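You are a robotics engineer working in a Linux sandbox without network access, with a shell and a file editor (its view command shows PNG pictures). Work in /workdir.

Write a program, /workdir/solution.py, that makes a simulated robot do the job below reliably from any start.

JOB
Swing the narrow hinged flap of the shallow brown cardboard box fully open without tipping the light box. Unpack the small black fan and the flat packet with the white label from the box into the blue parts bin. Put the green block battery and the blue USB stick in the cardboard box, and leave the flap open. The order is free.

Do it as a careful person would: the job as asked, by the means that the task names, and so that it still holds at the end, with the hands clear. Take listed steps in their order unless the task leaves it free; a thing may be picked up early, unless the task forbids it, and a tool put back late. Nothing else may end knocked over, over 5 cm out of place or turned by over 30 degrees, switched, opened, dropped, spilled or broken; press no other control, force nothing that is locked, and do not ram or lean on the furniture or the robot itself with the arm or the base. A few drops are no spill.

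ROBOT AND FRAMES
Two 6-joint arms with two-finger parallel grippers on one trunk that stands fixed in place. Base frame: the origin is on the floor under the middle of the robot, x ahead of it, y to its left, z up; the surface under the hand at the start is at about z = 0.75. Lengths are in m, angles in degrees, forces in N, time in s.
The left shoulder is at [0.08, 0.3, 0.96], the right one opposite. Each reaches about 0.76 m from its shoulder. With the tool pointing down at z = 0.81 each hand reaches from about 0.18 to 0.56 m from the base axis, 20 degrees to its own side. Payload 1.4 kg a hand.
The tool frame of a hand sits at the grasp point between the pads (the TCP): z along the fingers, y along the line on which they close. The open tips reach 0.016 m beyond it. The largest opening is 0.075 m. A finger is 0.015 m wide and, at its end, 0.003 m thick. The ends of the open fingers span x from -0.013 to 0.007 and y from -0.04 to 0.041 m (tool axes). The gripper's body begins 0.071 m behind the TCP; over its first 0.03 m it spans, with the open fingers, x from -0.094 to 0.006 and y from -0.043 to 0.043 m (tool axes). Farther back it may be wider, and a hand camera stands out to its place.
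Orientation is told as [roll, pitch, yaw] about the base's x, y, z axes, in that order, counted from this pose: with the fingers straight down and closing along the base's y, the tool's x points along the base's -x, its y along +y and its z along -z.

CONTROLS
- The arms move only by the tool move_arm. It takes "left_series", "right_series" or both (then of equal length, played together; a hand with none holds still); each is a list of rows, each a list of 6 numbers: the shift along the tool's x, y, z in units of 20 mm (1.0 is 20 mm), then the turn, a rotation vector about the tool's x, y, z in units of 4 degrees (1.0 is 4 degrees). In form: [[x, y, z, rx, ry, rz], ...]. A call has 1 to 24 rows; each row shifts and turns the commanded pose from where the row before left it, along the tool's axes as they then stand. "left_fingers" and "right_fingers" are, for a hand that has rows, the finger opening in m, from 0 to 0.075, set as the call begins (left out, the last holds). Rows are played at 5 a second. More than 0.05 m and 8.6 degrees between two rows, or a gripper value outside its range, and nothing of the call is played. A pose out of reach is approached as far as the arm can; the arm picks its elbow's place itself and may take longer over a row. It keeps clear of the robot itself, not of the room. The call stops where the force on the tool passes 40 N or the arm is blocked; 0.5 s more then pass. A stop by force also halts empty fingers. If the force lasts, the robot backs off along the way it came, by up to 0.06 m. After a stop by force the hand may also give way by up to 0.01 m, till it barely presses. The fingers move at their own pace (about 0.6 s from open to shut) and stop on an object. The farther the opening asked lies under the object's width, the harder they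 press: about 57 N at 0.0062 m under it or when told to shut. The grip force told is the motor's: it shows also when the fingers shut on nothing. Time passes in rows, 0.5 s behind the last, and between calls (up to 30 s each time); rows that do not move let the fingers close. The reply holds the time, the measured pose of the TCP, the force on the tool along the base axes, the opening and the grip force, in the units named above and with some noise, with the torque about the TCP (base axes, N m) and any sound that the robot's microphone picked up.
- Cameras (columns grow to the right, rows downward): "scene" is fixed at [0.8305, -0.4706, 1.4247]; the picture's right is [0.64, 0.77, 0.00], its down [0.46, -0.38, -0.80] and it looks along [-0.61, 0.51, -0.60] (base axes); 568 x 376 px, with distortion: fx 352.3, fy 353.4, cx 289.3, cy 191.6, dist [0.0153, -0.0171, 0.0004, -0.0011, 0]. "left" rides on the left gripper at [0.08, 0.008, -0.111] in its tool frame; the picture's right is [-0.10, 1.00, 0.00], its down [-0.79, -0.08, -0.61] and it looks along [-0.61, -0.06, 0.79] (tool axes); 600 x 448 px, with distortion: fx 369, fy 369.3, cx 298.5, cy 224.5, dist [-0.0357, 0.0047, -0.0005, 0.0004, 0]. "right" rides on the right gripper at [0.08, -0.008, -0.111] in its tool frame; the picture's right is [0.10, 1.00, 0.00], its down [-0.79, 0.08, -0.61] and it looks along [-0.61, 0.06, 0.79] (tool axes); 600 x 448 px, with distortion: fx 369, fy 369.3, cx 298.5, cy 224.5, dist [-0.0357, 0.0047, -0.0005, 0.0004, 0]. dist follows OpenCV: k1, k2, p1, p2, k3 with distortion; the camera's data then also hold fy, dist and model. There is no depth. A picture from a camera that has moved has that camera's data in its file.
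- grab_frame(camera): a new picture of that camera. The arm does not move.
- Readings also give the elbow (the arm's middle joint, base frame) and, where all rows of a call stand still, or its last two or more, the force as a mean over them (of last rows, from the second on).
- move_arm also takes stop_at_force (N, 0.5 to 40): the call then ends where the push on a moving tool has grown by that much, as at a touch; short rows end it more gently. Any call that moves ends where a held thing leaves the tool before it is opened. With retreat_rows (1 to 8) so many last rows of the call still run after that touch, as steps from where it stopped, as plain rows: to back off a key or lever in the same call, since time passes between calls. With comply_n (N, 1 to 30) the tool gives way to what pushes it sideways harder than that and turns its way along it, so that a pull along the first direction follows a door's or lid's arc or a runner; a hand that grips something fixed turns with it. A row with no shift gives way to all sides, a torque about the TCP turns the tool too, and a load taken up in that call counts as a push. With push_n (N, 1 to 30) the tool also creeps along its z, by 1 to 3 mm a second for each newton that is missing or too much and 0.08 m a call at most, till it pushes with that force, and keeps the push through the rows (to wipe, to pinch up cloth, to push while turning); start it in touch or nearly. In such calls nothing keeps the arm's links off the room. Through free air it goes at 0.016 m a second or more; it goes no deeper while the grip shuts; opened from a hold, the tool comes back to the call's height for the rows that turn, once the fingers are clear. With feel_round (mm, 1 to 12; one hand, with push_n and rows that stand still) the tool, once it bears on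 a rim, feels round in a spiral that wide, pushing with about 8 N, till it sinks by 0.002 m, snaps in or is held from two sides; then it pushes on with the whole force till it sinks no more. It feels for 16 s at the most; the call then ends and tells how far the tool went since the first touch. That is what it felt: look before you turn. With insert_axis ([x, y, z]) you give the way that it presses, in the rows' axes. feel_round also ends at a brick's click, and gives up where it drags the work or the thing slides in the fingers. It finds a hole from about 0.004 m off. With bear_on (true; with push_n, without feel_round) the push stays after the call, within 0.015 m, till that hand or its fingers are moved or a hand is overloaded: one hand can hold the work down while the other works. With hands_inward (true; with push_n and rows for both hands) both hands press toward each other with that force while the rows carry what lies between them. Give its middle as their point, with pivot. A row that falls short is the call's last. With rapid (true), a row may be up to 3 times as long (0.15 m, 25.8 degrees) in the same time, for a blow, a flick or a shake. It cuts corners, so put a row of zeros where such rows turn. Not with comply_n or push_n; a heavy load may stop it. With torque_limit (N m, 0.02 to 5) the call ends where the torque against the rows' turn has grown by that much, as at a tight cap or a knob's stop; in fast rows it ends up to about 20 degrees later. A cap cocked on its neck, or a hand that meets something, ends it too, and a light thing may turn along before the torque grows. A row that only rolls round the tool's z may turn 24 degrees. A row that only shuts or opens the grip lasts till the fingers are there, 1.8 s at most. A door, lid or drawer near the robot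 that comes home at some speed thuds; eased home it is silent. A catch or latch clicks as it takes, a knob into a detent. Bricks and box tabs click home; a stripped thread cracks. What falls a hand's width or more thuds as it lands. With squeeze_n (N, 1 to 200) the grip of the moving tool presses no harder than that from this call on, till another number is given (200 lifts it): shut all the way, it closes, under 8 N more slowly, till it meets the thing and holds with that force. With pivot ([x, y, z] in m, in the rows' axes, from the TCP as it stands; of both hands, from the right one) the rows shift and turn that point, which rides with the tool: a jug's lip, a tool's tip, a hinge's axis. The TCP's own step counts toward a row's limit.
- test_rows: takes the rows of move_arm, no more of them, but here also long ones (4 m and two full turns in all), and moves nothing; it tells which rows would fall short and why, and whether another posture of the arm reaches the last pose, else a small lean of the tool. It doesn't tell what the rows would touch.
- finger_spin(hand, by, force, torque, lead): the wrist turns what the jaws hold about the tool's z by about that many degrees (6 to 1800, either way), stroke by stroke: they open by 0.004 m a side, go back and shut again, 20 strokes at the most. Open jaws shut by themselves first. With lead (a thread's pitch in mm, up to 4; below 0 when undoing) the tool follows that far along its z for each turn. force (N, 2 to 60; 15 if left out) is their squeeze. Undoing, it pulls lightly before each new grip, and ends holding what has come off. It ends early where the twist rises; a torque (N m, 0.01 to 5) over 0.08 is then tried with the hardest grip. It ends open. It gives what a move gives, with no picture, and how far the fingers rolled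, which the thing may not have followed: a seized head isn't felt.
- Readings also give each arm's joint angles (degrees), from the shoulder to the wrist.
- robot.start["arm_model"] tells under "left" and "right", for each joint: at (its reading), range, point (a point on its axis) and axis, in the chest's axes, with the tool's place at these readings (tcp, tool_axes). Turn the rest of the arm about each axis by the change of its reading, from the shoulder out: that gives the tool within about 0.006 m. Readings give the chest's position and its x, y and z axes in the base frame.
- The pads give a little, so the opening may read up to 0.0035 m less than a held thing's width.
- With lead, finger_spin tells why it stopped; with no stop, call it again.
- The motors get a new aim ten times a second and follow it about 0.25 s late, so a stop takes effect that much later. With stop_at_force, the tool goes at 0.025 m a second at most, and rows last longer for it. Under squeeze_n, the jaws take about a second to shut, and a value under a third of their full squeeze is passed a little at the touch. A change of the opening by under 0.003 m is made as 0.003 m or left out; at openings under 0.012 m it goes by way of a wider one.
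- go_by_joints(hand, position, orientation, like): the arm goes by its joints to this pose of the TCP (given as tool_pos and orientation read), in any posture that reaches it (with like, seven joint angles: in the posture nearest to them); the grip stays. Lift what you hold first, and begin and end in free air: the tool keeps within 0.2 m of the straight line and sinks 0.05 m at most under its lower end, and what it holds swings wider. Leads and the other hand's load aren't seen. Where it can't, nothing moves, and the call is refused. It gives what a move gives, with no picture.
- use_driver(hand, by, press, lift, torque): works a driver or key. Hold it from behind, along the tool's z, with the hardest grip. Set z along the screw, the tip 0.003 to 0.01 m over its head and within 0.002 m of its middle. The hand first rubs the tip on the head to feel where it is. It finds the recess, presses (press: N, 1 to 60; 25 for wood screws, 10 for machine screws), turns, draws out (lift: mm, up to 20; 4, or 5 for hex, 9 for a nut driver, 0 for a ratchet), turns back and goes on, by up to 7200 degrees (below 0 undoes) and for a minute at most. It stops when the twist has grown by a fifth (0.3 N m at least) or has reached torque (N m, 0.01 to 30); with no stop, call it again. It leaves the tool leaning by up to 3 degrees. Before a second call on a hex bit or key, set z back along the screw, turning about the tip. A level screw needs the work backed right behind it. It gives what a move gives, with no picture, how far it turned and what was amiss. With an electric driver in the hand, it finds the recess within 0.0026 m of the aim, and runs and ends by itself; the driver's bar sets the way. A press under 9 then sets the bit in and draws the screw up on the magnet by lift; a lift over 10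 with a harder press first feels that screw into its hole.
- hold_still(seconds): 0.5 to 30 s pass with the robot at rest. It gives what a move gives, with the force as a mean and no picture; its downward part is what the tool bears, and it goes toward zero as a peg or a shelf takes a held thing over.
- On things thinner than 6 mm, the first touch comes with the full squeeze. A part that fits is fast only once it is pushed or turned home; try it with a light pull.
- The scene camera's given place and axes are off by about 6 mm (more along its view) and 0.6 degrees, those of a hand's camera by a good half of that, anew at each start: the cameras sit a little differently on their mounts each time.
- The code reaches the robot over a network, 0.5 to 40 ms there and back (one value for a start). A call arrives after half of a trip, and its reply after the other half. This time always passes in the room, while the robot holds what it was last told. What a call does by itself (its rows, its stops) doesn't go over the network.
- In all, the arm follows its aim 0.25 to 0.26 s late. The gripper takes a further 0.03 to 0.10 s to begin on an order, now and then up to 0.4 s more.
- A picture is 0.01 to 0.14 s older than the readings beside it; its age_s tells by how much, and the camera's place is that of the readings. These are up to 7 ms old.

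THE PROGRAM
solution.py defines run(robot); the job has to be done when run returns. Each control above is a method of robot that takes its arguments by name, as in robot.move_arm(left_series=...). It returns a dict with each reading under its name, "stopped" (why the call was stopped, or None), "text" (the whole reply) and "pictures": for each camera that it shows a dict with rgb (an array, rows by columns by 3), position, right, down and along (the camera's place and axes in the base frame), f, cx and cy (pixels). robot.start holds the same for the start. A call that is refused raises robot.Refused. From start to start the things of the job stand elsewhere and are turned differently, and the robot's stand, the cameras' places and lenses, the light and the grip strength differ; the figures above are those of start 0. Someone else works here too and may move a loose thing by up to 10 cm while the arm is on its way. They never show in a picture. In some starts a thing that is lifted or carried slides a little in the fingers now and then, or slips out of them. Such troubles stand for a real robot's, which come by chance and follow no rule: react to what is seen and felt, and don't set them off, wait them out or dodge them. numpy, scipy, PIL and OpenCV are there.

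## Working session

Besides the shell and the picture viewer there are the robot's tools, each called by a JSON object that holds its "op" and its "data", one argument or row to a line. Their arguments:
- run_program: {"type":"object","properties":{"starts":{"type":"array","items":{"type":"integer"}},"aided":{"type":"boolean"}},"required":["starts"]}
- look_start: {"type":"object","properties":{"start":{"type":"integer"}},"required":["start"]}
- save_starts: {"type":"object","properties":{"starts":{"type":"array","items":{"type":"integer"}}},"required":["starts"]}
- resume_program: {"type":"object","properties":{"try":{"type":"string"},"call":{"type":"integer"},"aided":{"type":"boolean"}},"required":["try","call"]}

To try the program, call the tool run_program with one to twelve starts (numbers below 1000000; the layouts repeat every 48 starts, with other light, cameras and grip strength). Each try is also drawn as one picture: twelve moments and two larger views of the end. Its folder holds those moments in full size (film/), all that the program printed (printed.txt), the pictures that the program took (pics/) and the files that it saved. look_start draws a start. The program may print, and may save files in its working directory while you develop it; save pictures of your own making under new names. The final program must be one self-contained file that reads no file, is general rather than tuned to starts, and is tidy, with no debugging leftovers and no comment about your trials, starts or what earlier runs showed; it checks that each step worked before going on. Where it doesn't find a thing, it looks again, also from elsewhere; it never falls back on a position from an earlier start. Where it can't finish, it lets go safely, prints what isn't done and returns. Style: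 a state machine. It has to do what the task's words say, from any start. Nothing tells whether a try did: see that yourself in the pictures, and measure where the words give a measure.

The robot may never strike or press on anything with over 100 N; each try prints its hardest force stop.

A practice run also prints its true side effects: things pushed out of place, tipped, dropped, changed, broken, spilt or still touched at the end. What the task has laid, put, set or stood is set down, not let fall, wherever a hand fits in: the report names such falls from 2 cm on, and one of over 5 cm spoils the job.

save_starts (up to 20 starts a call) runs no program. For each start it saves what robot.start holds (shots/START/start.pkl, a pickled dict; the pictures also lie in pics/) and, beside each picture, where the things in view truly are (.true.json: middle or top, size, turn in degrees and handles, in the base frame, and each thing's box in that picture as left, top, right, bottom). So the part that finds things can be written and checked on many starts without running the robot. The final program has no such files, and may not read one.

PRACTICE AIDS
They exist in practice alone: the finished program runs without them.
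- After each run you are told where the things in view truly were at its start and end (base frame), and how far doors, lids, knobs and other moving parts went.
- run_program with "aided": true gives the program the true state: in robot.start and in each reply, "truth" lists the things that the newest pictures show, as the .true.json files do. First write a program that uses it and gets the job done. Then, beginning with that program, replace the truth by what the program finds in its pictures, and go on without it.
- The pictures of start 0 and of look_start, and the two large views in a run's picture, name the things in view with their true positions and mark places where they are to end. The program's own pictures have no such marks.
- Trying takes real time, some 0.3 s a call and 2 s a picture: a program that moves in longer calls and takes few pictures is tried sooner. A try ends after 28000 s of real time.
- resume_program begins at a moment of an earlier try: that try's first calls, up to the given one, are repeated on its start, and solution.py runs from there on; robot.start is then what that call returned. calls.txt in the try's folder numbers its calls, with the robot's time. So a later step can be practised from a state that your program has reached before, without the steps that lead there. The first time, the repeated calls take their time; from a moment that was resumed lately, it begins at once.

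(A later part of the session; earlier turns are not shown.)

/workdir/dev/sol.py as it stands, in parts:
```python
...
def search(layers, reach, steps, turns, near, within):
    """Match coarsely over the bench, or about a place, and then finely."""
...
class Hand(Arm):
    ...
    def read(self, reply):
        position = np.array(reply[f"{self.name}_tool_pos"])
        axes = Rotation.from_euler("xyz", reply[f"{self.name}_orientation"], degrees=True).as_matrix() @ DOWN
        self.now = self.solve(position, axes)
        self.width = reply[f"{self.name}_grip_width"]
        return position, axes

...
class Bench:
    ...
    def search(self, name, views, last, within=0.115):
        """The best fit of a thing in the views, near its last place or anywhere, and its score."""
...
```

```bash
cd /workdir && cat src/h_job.py
```

```text
# ---------------------------------------------------------------- the job

SQUEEZE = 30            # N, on an item
WALL_SQUEEZE = 15       # N, on the box's wall
ATTEMPTS = 5            # failures allowed for each part of the job
MOST_STATES = 150       # the job ends after so many steps, whatever happens
RELAY = 8.0             # the cost of handing an item over by way of the bench
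LIFTS = {0.0: 0.0, 0.014: 11.0, 0.028: 17.0}        # the cost of letting an item go this far above the floor


class Job:
    """The state machine: each state is a method that returns the next one."""

    def __init__(self, robot):
        self.robot = robot
        self.troubles = Trouble, robot.Refused, ValueError, cv2.error       # the last two: a fit without a solution
        self.left, self.right = Hand(robot, "left"), Hand(robot, "right")
        self.bench = Bench()
        self.random = np.random.default_rng(0)
        self.tones = {"scene": [], "left": [], "right": []}
        self.scene_pose = None
        self.margin = 0.0               # for the error of the first sight of the box
        self.first_box = None           # where the box stood before the hands touched it
        self.surveyed = False
        self.failures = dict.fromkeys(["survey", "flap", *ITEMS], 0)
        self.relays = dict.fromkeys(ITEMS, 0)
        self.dropped = set()            # items that fell, and have not been set down since
        self.task = "survey"
        self.grasp = self.goal = self.lift = self.release = None
        self.hidden = False             # the item is in its place, but the hand cannot see it on its way down
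        self.shifts = self.inspections = 0

    def run(self):
        state = self.survey
        for _ in range(MOST_STATES):
            try:
                state = state()
            except self.troubles as trouble:
                print(f"{self.task}: {trouble}")
                self.failures[self.task] += 1
                state = self.recover if self.failures[self.task] < 2 * ATTEMPTS else None
            if state is None:
                break
        self.leave()

    # ------------------------------------------------------------ looking

    def toned(self, view):
        """Give a view the bench's colour, as its camera has seen it so far."""
        tones, wood = self.tones[view.camera], woody(view) & view.usable
        if wood.mean() > 0.03:
            tones.append(np.median(view.log[wood], 0))
        view.bench = np.median(tones or [np.log([190, 155, 115])], 0).astype(np.float32)
        return view

    def overview(self):
        view = View(self.robot.grab_frame(camera="scene")["pictures"]["scene"], "scene")
        view.position, view.axes = self.scene_pose or view.told
        for hand in (self.left, self.right):
            for block in hand.blocks(hand.now, margin=0):
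                view.usable &= ~view.silhouette(block.corners())
        return self.toned(view)

    def look(self, hand):
        return self.toned(hand.picture())

    def look_at(self, point, hand=None, **wishes):
        """A picture of a point by this hand, or by the nearest that can; None if there is no such view."""
        for hand in [hand] if hand else sorted((self.left, self.right), key=lambda one: norm(one.base - point)):
            other = self.other(hand)
            angles = plan_view(hand, point, self.bench.obstacles() + other.blocks(other.rest()), self.random, **wishes)
            if angles is not None:
                self.park(other)
                self.travel(hand, angles)
                return self.look(hand)
        return None

    def watch(self, *but):
        """A picture by the scene camera, in which to notice whether something has been moved meanwhile."""
        view = self.overview()
        for name in sorted(set(self.bench.things) - set(but)):
            self.bench.notice_move(name, [view])
        return view

    def find(self, name):
        """Look for a thing where it was, where the scene camera sees it, and then all over the bench."""
        bench = self.bench
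        view = name in bench.things and self.look_at(bench.things[name].centre)
        if view and bench.locate(name, [view]):
            return
        bench.lose(name)
        for hand in (self.left, self.right):
            self.park(hand)
        places = [bench.lost[name]] if name in bench.lost else []
        places.append(bench.search(name, [self.overview()], None)[0].centre)
        places += [bench.things[other].centre for other in WALLS if other in bench.things]
        places += list(combinations([0.33, 0.5], [-0.35, -0.17, 0.0, 0.17, 0.35], [TABLE]))
        for place in places:
            view = self.look_at(place)
            if view and bench.locate(name, [view], doubt=-0.1):
                return
        raise Trouble(f"the {name} is nowhere to be seen")

    def spot_box(self, scene):
        """The box in the scene picture or else as the left hand sees it from afar; and how far off that may be."""
        box, score = self.bench.search_box(scene)
        if score > 0.35:
            return box, 0.0
        unknown = Block.upright([0.4, -0.6], 0.0, [1.0, 0.8, 0.35])     # the side on which the computer stands
        blocks = [unknown] + self.bench.obstacles() + self.right.blocks(self.right.now)
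        for place in [box.centre, *combinations([0.3, 0.5], [-0.15, -0.35], [TABLE])]:
            angles = plan_view(self.left, place, blocks, self.random, distance=0.55)
            if angles is not None:
                self.travel(self.left, angles, unknown)
                box, score = self.bench.search_box(self.look(self.left))
                if score > 0.52:
                    return box, 0.06
        self.travel(self.left, self.left.rest(), unknown)
        raise Trouble("the box is not to be seen")

    # ------------------------------------------------------------ moving

    def other(self, hand):
        return self.left if hand is self.right else self.right

    def move(self, hand, path, step=0.04, **options):
        stopped = hand.follow(path, step, **options)
        if stopped:
            raise Trouble(f"the {hand.name} hand was stopped: {stopped}")

    def travel(self, hand, angles, *avoid):
        if np.abs(angles - hand.now).max() > rad(1):
            other = self.other(hand)
            blocks = [*self.bench.obstacles(), *other.blocks(other.now), *avoid]
            path, gaps = plan_route(hand, angles, blocks, self.random)
            self.move(hand, path, np.clip(gaps + 0.005, 0.012, 0.04))
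            if hand.miss(angles) > 0.025:
                raise Trouble(f"the {hand.name} hand was held up on its way")
            hand.anchor()

    def park(self, hand):
        if np.abs(hand.rest() - hand.now).max() > rad(8):
            self.travel(hand, hand.rest())

    def rise(self, hand, height):
        """Straight up to this height."""
        position, axes = hand.pose(hand.now)
        if position[2] < height:
            way = np.linspace(position, [*position[:2], height], 8)[1:]
            path = hand.leaning(way, np.array([axes] * len(way)))
            hand.follow(path[hand.slack(path) > 0], 0.015)

    def lower(self, hand, path):
        """The last steps down to a hold. The arm is soft, so what is in the way holds it up: tells by how much."""
        hand.anchor()
        self.move(hand, path[LOW:0:-1], 0.008)
        if hand.above(path[1]) < 0.009:
            self.move(hand, path[:1], 0.003)
        return hand.above(path[0])

    def press(self, hand, angles):
        """If the hand hangs a little above these angles, go down again by as much."""
        if 0.002 < hand.above(angles) < 0.009:
            hand.anchor(1.0)
            self.move(hand, [angles], 0.003)

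    def let_go(self, hand):
        """Set the held item down right below the hand."""
        position, axes = hand.pose(hand.now)
        drop = (position + hand.held.corners() @ axes.T)[:, 2].min() - TABLE
        for way in np.linspace(position, position - drop * UP, int(drop / 0.02) + 2)[1:]:
            angles = hand.leaning(way, axes)
            if hand.slack(angles) < 0 or hand.follow([angles], 0.005) or hand.above(angles) > 0.009:
                break
        hand.fingers(min(OPEN, hand.width + 0.012))
        hand.held = None
        self.rise(hand, position[2])

    # ------------------------------------------------------------ states

    def survey(self):
        """Find the box in the scene picture, and take the hands out of the way."""
        bench = self.bench = Bench()
        self.scene_pose = None
        for hand in (self.left, self.right):
            hand.zero, hand.shift, hand.mount = np.zeros(6), np.zeros(3), hand.told_mount
        self.rise(self.left, 0.95)
        view = self.overview()
        bench.locate("bin", [view], doubt=0.1)
        box, self.margin = self.spot_box(view)
        bench.things["box"] = box
        bench.mark_backdrop(self.margin)
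        self.right.heading = np.clip(box.yaw + rad(8), rad(-60), rad(30))       # alongside the computer
        for hand in (self.left, self.right):
            self.park(hand)
        view = self.overview()
        for name in ("bin", "battery", "stick"):
            bench.locate(name, [view], anywhere=True, doubt=0.1)
        return self.calibrate

    def calibrate(self):
        """Look over the bench from many postures, and learn from that where the hands truly are."""
        bench, hands = self.bench, (self.right, self.left)
        box = bench.things["box"]
        between = box.world([0, 0.19, -0.015])
        bin_, battery, stick = (bench.things[name].centre if name in bench.things else between
                                for name in ("bin", "battery", "stick"))
        sights = ([box.centre, between, box.centre, battery, bin_, stick, box.centre, box.centre],
                  [bin_, between, bin_, stick, bin_, battery, between])
        views = []
        for hand, points in zip(hands, sights):
            for point in points:
                unlike = [view.angles for view in views if view.camera == hand.name]
                distance = 0.36 if point is bin_ else 0.31
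                out = (point - hand.base) * [1, 1, 0]
                point = point - out * max(0, 1 - 0.52 / norm(out))
                views += filter(None, [self.look_at(point, hand, distance=distance, unlike=unlike)])
            self.park(hand)
        scene = self.overview()
        for hand in hands:
            seat_camera(hand, [view for view in views if view.camera == hand.name])
        if not Calibration(hands, [scene] + views).run(box):
            raise Trouble("the pictures do not agree")
        self.scene_pose = scene.position, scene.axes
        box, score = find_box([view for view in views if view.camera == "right"], box.centre)
        if score < SURE["box"]:
            raise Trouble("the box is not where the scene picture showed it")
        moved = norm(box.centre - bench.things["box"].centre) > 0.04 + 2 * self.margin
        bench.things["box"] = self.first_box = box
        if not moved:
            bench.mark_backdrop()
        for name in ("bin", "packet", "battery", "stick"):
            if not bench.locate(name, views, anywhere=True):
                bench.lose(name)
        bench.locate_covered_fan([view for view in views if view.camera == "right"])
        for view in views:
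            bench.note_clutter(view)
        self.surveyed = True
        return self.choose

    def undone(self):
        return (["flap"] if self.bench.flap_shut() else []) + [name for name in ITEMS if not self.bench.stowed(name)]

    def open_tasks(self):
        """What is still worth trying. An item that fell into its container is taken up and set down, too."""
        tasks = [task for task in sorted(self.dropped) + self.undone() if self.failures[task] < ATTEMPTS]
        return [task for task in tasks if task != "fan" or not self.bench.flap_shut()]

    def choose(self):
        """Take up the first open task, the flap before all; one that has failed twice lets the others go ahead."""
        tasks = self.open_tasks()
        if not tasks:
            return self.inspect
        if "flap" in tasks:
            self.task = "flap"
            return self.open_flap
        self.task = min(tasks, key=lambda name: (name in self.bench.things, self.failures[name] // 2))
        return self.approach if self.task in self.bench.things else self.seek

    def seek(self):
        """Nothing is taken up while an item is unaccounted for, since it may lie in the way."""
        self.find(self.task)
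        return self.choose

    def look_at_flap(self, tilt):
        """A picture of the box from above, tilted by this much to face the hinge."""
        box = self.bench.things["box"]
        return self.look_at(box.world(HINGE / 2), self.right, toward=box.axes @ [0, np.sin(tilt), np.cos(tilt)])

    def see_box(self):
        """A picture from above in which the box has been located."""
        for _ in range(3):
            view = self.look_at_flap(rad(-4))
            if view and self.bench.locate("box", [view]):
                return view
            self.park(self.right)
            self.bench.locate("box", [self.overview()], anywhere=True)
        raise Trouble("the box is not to be seen")

    def open_flap(self):
        """Slip the shut fingertips under the flap's edge, and take it round the hinge to its stop."""
        bench, hand = self.bench, self.right
        view = self.see_box()
        bench.locate("packet", [view])
        bench.locate_covered_fan([view])
        if self.box_is_cramped():
            return self.shift_box
        path, _ = plan_flap(hand, bench, self.left)
        if path is None:
            raise Trouble("the flap is out of reach")
        hand.fingers(0.0, squeeze_n=SQUEEZE)
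        self.travel(hand, path[0])
        if bench.notice_move("box", [self.look(hand), self.overview()]):
            raise Trouble("the box has been moved")
        self.move(hand, path[1:3], 0.015)
        hand.anchor()
        for steps in (path[2:4], path[4:5]):
            self.move(hand, steps, 0.005)
            if hand.miss(steps[-1]) > 0.009:
                raise Trouble("the fingers met something under the flap")
        self.move(hand, path[5:18], 0.007)
        self.move(hand, path[18:], 0.02)
        bench.flap = FLAP_OPEN
        hand.fingers(OPEN)
        return self.check_flap

    def box_is_cramped(self):
        return self.shifts < 5 and not clear_of_robot(self.bench, [self.bench.things["box"]], 0.004)[0]

    def shift_box(self):
        """The box lies partly under the robot's own beam: take it by its front wall and slide it a little."""
        bench, hand = self.bench, self.right
        self.shifts += 1
        before, after = plan_shift(hand, bench, self.first_box, self.left)
        hand.fingers(before.opening)
        self.travel(hand, before.path[-1])
        if bench.notice_move("box", [self.look(hand)]):
            raise Trouble("the box has been moved")
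        self.move(hand, before.path[:LOW - 1:-1], 0.015)
        if self.lower(hand, before.path) > 0.009:
            raise Trouble("the fingers met something on the way down")
        hand.fingers(0.0, squeeze_n=WALL_SQUEEZE)
        if not hand.shut:
            self.move(hand, after.path[:1], 0.004)
            bench.slide_box(after.item)
        hand.fingers(after.opening)
        self.rise(hand, 0.88)
        hand.fingers(OPEN)
        return self.open_flap if bench.flap_shut() else self.check_flap

    def check_flap(self):
        bench, before = self.bench, self.bench.things["box"]
        views = list(filter(None, [self.see_box(), self.look_at_flap(rad(35))]))
        stayed = norm(bench.things["box"].centre - before.centre) < MOVED
        bench.flap = flap_angle(views, bench.things["box"], 0.75 * stayed)
        if bench.flap_shut():
            raise Trouble(f"it stands at {np.degrees(bench.flap):.0f} degrees")
        for name in ("fan", "packet"):
            if not bench.stowed(name) and not bench.locate(name, views):
                bench.lose(name)
        return self.shift_box if self.box_is_cramped() else self.choose

    def plan(self):
        """Settle which hand takes the item, how, and whether to its container or to the other hand; if any can."""
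        name, options = self.task, []
        ways = [(extra, GOALS[name], lift) for lift, extra in LIFTS.items()]
        ways.append((RELAY * (1 + 2 * self.relays[name]), None, 0.0))
        for extra, goal, lift in sorted(ways, key=lambda way: way[0]):
            for hand in (self.right, self.left):
                if min([option[0] for option in options], default=np.inf) > extra + 2:
                    grasp, cost = plan_transfer(hand, self.bench, name, goal, self.other(hand), lift)
                    options.append((cost + extra, grasp, goal, lift))
        _, self.grasp, self.goal, self.lift = min(options, key=lambda option: option[0])
        return bool(self.grasp and (self.goal or self.relays[name] < 3 and not self.bench.stowed(name)))

    def correct_grasp(self, doubt):
        """Look at the item and fit the grasp to it; False if it has been moved, or is gone."""
        name, old, bench = self.task, self.grasp, self.bench
        view = self.look(old.hand)
        if not bench.locate(name, [view], doubt=doubt) and not self.hidden:
            self.rise(old.hand, 0.93)
            self.find(name)
            self.hidden = norm(bench.things[name].centre - old.item.centre) < MOVED
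            return False
        bench.note_clutter(view)
        grasps = plan_grasps(old.hand, bench, name, self.other(old.hand))
        self.grasp = min(grasps, key=lambda new: new.cost + 25 * norm(new.path[0] - old.path[0]), default=old)
        return bool(grasps) and norm(self.grasp.path[0] - old.path[0]) < rad(15) and norm(
            self.grasp.item.centre - old.item.centre) < 0.02

    def approach(self):
        """Bring a hand over the item, looking from above and again from close by."""
        if GOALS[self.task] not in self.bench.things:
            self.find(GOALS[self.task])
        self.hidden = False
        for _ in range(4):
            if self.task not in self.open_tasks():
                return self.choose
            for hand in (self.left, self.right):
                self.rise(hand, 0.87)
            if not self.plan():
                self.dropped.discard(self.task)
                return self.choose if self.bench.stowed(self.task) else self.drag
            hand = self.grasp.hand
            self.park(self.other(hand))
            hand.fingers(self.grasp.opening)
            self.travel(hand, self.grasp.path[-1])
            self.watch(self.task)
            if self.correct_grasp(0.0):
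                self.move(hand, self.grasp.path[:LOW - 1:-1], 0.02, **{f"{hand.name}_fingers": self.grasp.opening})
                if self.correct_grasp(0.1):
                    return self.pick
        raise Trouble("it does not stay where it was seen")

    def drag(self):
        """No hand can take the item where it lies: set the shut fingertips on it, and draw it into the open."""
        bench, name = self.bench, self.task
        holds, _ = min((plan_drag(hand, bench, name, self.other(hand)) for hand in (self.right, self.left)),
                       key=lambda option: option[1])
        if holds is None:
            bench.lose(name)
            raise Trouble("no hand reaches it")
        before, after = holds
        hand = before.hand
        self.park(self.other(hand))
        hand.fingers(0.0, squeeze_n=SQUEEZE)
        self.travel(hand, before.path[-1])
        self.move(hand, before.path[:LOW - 1:-1], 0.015)
        if self.lower(hand, before.path) > 0.012:
            raise Trouble("the fingers met something on the way down")
        self.move(hand, after.path[:1], 0.004)
        self.move(hand, after.path[1:], 0.015)
        hand.fingers(OPEN)
        self.failures[name] += 1
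        self.find(name)
        return self.approach

    def pick(self):
        grasp, hand = self.grasp, self.grasp.hand
        self.lower(hand, grasp.path)
        self.press(hand, grasp.path[0])
        if hand.above(grasp.path[0]) > 0.007:
            raise Trouble("the fingers met something on the way down")
        hand.fingers(0.0, squeeze_n=SQUEEZE)
        if not -0.007 < hand.width - np.abs(grasp.held.axes[1]) @ grasp.held.size < 0.005:
            hand.fingers(grasp.opening)
            raise Trouble("the fingers missed it")
        position, axes = hand.pose(hand.now)
        hand.held = replace(grasp.held, centre=axes.T @ (grasp.item.centre - position) * [1, 0, 1])
        del self.bench.things[self.task]
        self.move(hand, grasp.path[1:], 0.015)
        return self.carry

    def plan_place(self):
        """Settle where the held item goes: if its container has no room for this hold, onto the bench."""
        hand, body = self.grasp.hand, self.grasp.item.size
        if hand.shut:
            raise Trouble("it slipped out of the fingers")
        lifts = [lift for lift in LIFTS if lift >= self.lift] if self.lift and self.goal else [0.0]
        for goal, lift in dict.fromkeys([(self.goal, lift) for lift in lifts] + [(None, 0.0)]):
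            release = plan_release(hand, self.bench, self.task, body, hand.held, goal, self.other(hand), lift)
            if release:
                self.goal, self.release = goal, release
                return
        raise Trouble("there is no room to set it down")

    def carry(self):
        """Bring the item over its place, and make sure of that place."""
        hand, bench = self.grasp.hand, self.bench
        self.plan_place()
        for _ in range(3):
            goal, before = self.goal, dict(bench.things)
            self.travel(hand, self.release.path[-1])
            scene, view = self.watch(), self.look(hand)
            if goal:
                bench.locate(goal, [view, scene])
            bench.note_clutter(view)
            self.plan_place()
            if self.goal == goal and (not goal or norm(bench.things[goal].centre - before[goal].centre) < MOVED):
                break
        return self.place

    def place(self):
        release, hand, name = self.release, self.release.hand, self.task
        self.travel(hand, release.path[-1])
        self.move(hand, release.path[:LOW - 1:-1], 0.012)
        held_up = self.lower(hand, release.path)
        if hand.shut:
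            raise Trouble("it slipped out of the fingers")
        if held_up > (0.032 if self.failures[name] else 0.022):     # if it has slid in the fingers, it touches early
            raise Trouble("it met something on the way down")
        hand.fingers(release.opening)
        hand.held = None
        self.bench.things[name] = release.item
        self.relays[name] += not self.goal
        self.dropped.discard(name)
        self.move(hand, release.path[1:], 0.015)
        hand.fingers(OPEN)
        view = self.look(hand)
        if self.goal:
            self.bench.notice_move(self.goal, [view, self.overview()])
        if not self.bench.locate(name, [view]):
            self.find(name)
        return self.approach

    def recover(self):
        """Get clear after trouble, and go on with what is in the hand, or look again."""
        reply = self.robot.hold_still(seconds=1.0)
        for hand in (self.left, self.right):
            hand.read(reply)
            if hand.held and hand.shut:
                self.bench.lost[self.task] = np.array([*hand.pose(hand.now)[0][:2], TABLE])
                self.dropped.add(self.task)
                hand.held = None
            self.rise(hand, 0.93)
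            if hand.held:
                if self.failures[self.task] >= ATTEMPTS:
                    self.goal = None
                return self.carry
            if hand.width < OPEN - 0.002:
                hand.fingers(OPEN)
        if not self.surveyed:
            return self.survey if self.failures["survey"] < ATTEMPTS else None
        return self.choose

    def inspect(self):
        """Look into both containers once more, and take up again whatever is amiss."""
        bench = self.bench
        self.inspections += 1
        for container in WALLS:
            view = container in bench.things and self.look_at(bench.things[container].centre)
            for name in [container] + [name for name in ITEMS if GOALS[name] == container]:
                if view and not bench.locate(name, [view]) and name in ITEMS:
                    bench.lose(name)
        return self.choose if self.open_tasks() and self.inspections < 4 else None

    def leave(self):
        for hand in (self.left, self.right):
            try:
                if hand.held:
                    self.let_go(hand)
                if self.bench.backdrop:         # not knowing what stands where, it is safer to stay
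                    self.park(hand)
            except self.troubles as trouble:
                print(f"the {hand.name} hand stays where it is: {trouble}")
        undone = self.undone()
        print("not done: " + ", ".join(undone) if undone else "done")


def run(robot):
    Job(robot).run()
```

```bash
cd /workdir && cat dev/debug.py; cat > dev/carry_scores.py <<'E'
import glob,re,sys
import numpy as np
rows={'bin':[], 'box':[]}
for f in sorted(glob.glob('runs/0[1-3]*_start*/log.txt')):
    L=open(f).read().splitlines()
    state=None
    for i,l in enumerate(L):
        m=re.search(r'#\d+ ([A-Z_]+) ',l)
        if m: state=m.group(1)
        m=re.search(r'see (bin|box) \[(\d+), (\d+)\] (-?[\d.]+) .*moved \[(-?\d+) (-?\d+)\]',l)
        if m and state=='CARRY':
            st=re.search(r'stay \w+ \[.*?\] (-?[\d.]+)',L[i+1])
            rows[m.group(1)].append((float(m.group(4)),float(st.group(1)) if st else None,int(m.group(5)),int(m.group(6)),f[5:-8]))
for k,v in rows.items():
    s=np.array([r[0] for r in v]); print(k,len(v),np.percentile(s,[0,5,10,25,50,75,100]).round(2))
    for r in sorted(v,key=lambda r:r[0])[:22]: print('  ',r)
E
python dev/carry_scores.py
```

```text
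# ================================================================ development only
import pickle as _pk, time as _tm, os as _os
_log=open('log.txt','w',buffering=1);_views=[];_moves=[];_J=[None];_truth={}
_N=dict(fan='spare case fan',packet='screw packet',battery='block battery',stick='usb stick',box='open mailer box',bin='blue parts bin')
_clock=[0.0,0]
_t0=_tm.time()
def _p(*a): print('%4.0f/%.0f #%d'%(_clock[0],_tm.time()-_t0,_clock[1]),*a,file=_log)
def _f(v,n=0): return '['+' '.join(('%.'+str(n)+'f')%x for x in np.ravel(v))+']'
class _Robot:
    def __init__(s,r): s.r=r;s.start=r.start;s.Refused=r.Refused;s.note(r.start)
    def note(s,o):
        _clock[0]=o.get('clock',_clock[0]);s.last=o
        for t in o.get('truth') or []:
            if 'centre' in t: _truth[t['name']]=t
    def __getattr__(s,k):
        def f(**kw):
            if _clock[0]>1000 or _clock[1]>700: raise SystemExit('cut off')
            _clock[1]+=1;o=getattr(s.r,k)(**kw);s.note(o)
            if k=='move_arm':
                _moves.append((kw,{x:o[x] for x in o if x not in('pictures','text','truth')}))
                odd={x:o[x] for x in o if 'sound' in x or 'reach' in x or 'heard' in x}
                if o['stopped'] or odd: _p('   !!',o['stopped'],odd)
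            return o
        return f
_play=Hand.play
def _play2(s,path,*a,**o):
    r=_play(s,path,*a,**o);p,R=s.pose(s.now);d=p-s.pose(path[-1])[0];l=s.robot.last
    _p('    play',s.name[0],len(path),_f(p*1000),'miss',_f(d*1000,1),'w%.1f'%(s.width*1000),'F',_f(l[s.name+'_contact_force']),{k:round(v,3) for k,v in o.items()} or '');return r
Hand.play=_play2
_toned=Job.toned
def _toned2(s,v):
    _toned(s,v);v.n=len(_views);_views.append(v);_p('    view',v.n,v.camera)
    if s.surveyed:
        for k in range(len(_views)): _views[k]=_pack(_views[k])
    return v
def _pack(v):
    if isinstance(v,dict): return v
    return dict({k:getattr(v,k) for k in 'camera angles opening lens shape position axes told bench n'.split()},png=cv2.imencode('.png',v.rgb)[1],usable=np.packbits(v.usable))
Job.toned=_toned2
_search=Bench.search
def _search2(s,name,views,last,*a):
    b,sc=_search(s,name,views,last,*a);t=_truth.get(_N[name]);e=''
    if t: e='err '+_f((b.centre-t['centre'])*1000)
    _p('  stay' if a else '  see',name,[v.n for v in views][:3],'%.2f'%sc,_f(b.centre*1000),'yaw %.0f'%np.degrees(b.yaw),_f(b.size*1000),e,'moved '+_f((b.centre-last.centre)[:2]*1000) if last else '');return b,sc
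Bench.search=_search2
_ff=flap_fits
def flap_fits(v,b,A):
    f=_ff(v,b,A);r=b.local(v.position)-HINGE;_p('  fits dir%4.0f'%np.degrees(np.arctan2(r[2],r[1])),''.join(' 123456789#'[int(np.clip(x,0,1)*10)] for x in f));return f
def _wrap(name):
    f=getattr(Job,name)
    def g(s,*a,**k):
        _J[0]=s;_p(name.upper(),s.task,*[x for x in a if isinstance(x,str)]);t=_tm.process_time()
        try: r=f(s,*a,**k)
        except Trouble as e: _p('TROUBLE',e);raise
        if name=='plan' and r:
            g_=s.grasp;p,R=g_.hand.pose(g_.path[0]);_p('  plan',g_.hand.name,'->',s.goal,'cost %.1f lean %.0f roll %.0f open %.0f'%(g_.cost,np.degrees(np.arccos(-R[2,2])),np.degrees(g_.path[0][5]),g_.opening*1000),'cpu %.1f'%(_tm.process_time()-t))
        if name=='check_flap': _p('  flap %.0f'%np.degrees(s.bench.flap))
        if name=='carry': _p('  release cost %.1f'%s.release.cost,_f(s.release.item.centre*1000))
        if name=='calibrate':
            for h in(s.left,s.right): _p('  cal',h.name,_f(np.degrees(h.zero),1),_f(h.shift*1000,1),'mount',_f((h.mount[0]-h.told_mount[0])*1000,1))
            _p('  box',_f(s.bench.things['box'].centre*1000),'%.1f'%np.degrees(s.bench.things['box'].yaw),'cpu %.1f'%(_tm.process_time()-t))
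        return r
    setattr(Job,name,g)
for _n in 'survey calibrate open_flap shift_box drag check_flap let_go plan approach pick carry place recover inspect leave find'.split(): _wrap(_n)
def _save():
    j=_J[0];keep='camera angles opening lens shape position axes told bench n'.split()
    _pk.dump(dict(views=[_pack(v) for v in _views],
        things={k:vars(b) for k,b in j.bench.things.items()},bare=j.bench.bare,hands={h.name:(h.zero,h.shift,h.mount) for h in(j.left,j.right)},scene=j.scene_pose,moves=_moves,start={x:v for x,v in j.robot.start.items() if x not in('pictures','text')}),open('dbg.pkl','wb'))
def run(robot):
    try: Job(_Robot(robot)).run()
    finally:
        _save();import resource;_p('peak MB',resource.getrusage(0).ru_maxrss//1024,'cpu %.0f'%_tm.process_time())
bin 162 [0.15 0.29 0.32 0.36 0.44 0.52 0.64]
   (0.15, 0.14, -2, -57, '026_start71')
   (0.15, 0.14, 10, -44, '033_start215')
   (0.23, 0.21, -21, 45, '024_start73')
   (0.25, None, 0, 0, '017_start7')
   (0.26, None, 1, -5, '033_start215')
   (0.27, None, 0, 1, '022_start46')
   (0.28, None, 0, 0, '024_start50')
   (0.28, None, 6, 0, '027_start50')
   (0.29, None, 4, 5, '018_start16')
   (0.29, 0.3, -35, 43, '023_start62')
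   (0.29, None, 2, 0, '028_start77')
   (0.3, None, -1, 0, '033_start209')
   (0.31, None, -1, 0, '019_start25')
   (0.31, None, 0, -1, '025_start60')
   (0.31, None, 0, 0, '027_start73')
   (0.31, None, 0, -1, '028_start77')
   (0.32, None, -1, -2, '018_start17')
   (0.33, None, 0, -1, '017_start9')
   (0.33, None, -7, 5, '019_start21')
   (0.33, None, 0, 0, '026_start71')
   (0.33, None, 4, 4, '033_start210')
   (0.34, None, 1, 2, '015_start11')
box 189 [0.19 0.3  0.37 0.44 0.5  0.56 0.77]
   (0.19, None, 3, -2, '022_start39')
   (0.27, 0.23, 27, -2, '017_start9')
   (0.29, None, 2, -49, '015_start5')
   (0.29, None, 1, -2, '016_start13')
   (0.3, None, 1, 2, '012_start1')
   (0.3, None, -1, 1, '017_start47')
   (0.3, None, -1, 1, '017_start47')
   (0.3, None, 1, -4, '017_start9')
   (0.3, None, 0, -3, '022_start40')
   (0.3, 0.27, 23, 1, '023_start44')
   (0.31, None, -2, 1, '020_start30')
   (0.31, 0.28, 3, -27, '023_start38')
   (0.32, None, 55, 152, '015_start4')
   (0.32, 0.31, 28, 0, '020_start31')
   (0.33, None, -1, -2, '024_start69')
   (0.34, None, -1, 6, '016_start4')
   (0.34, None, 1, 2, '023_start42')
   (0.35, None, -2, 9, '017_start7')
   (0.36, 0.34, 22, -28, '016_start3')
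   (0.37, None, 0, -1, '027_start71')
   (0.37, None, 2, 0, '033_start213')
   (0.38, None, 0, -1, '019_start23')
```

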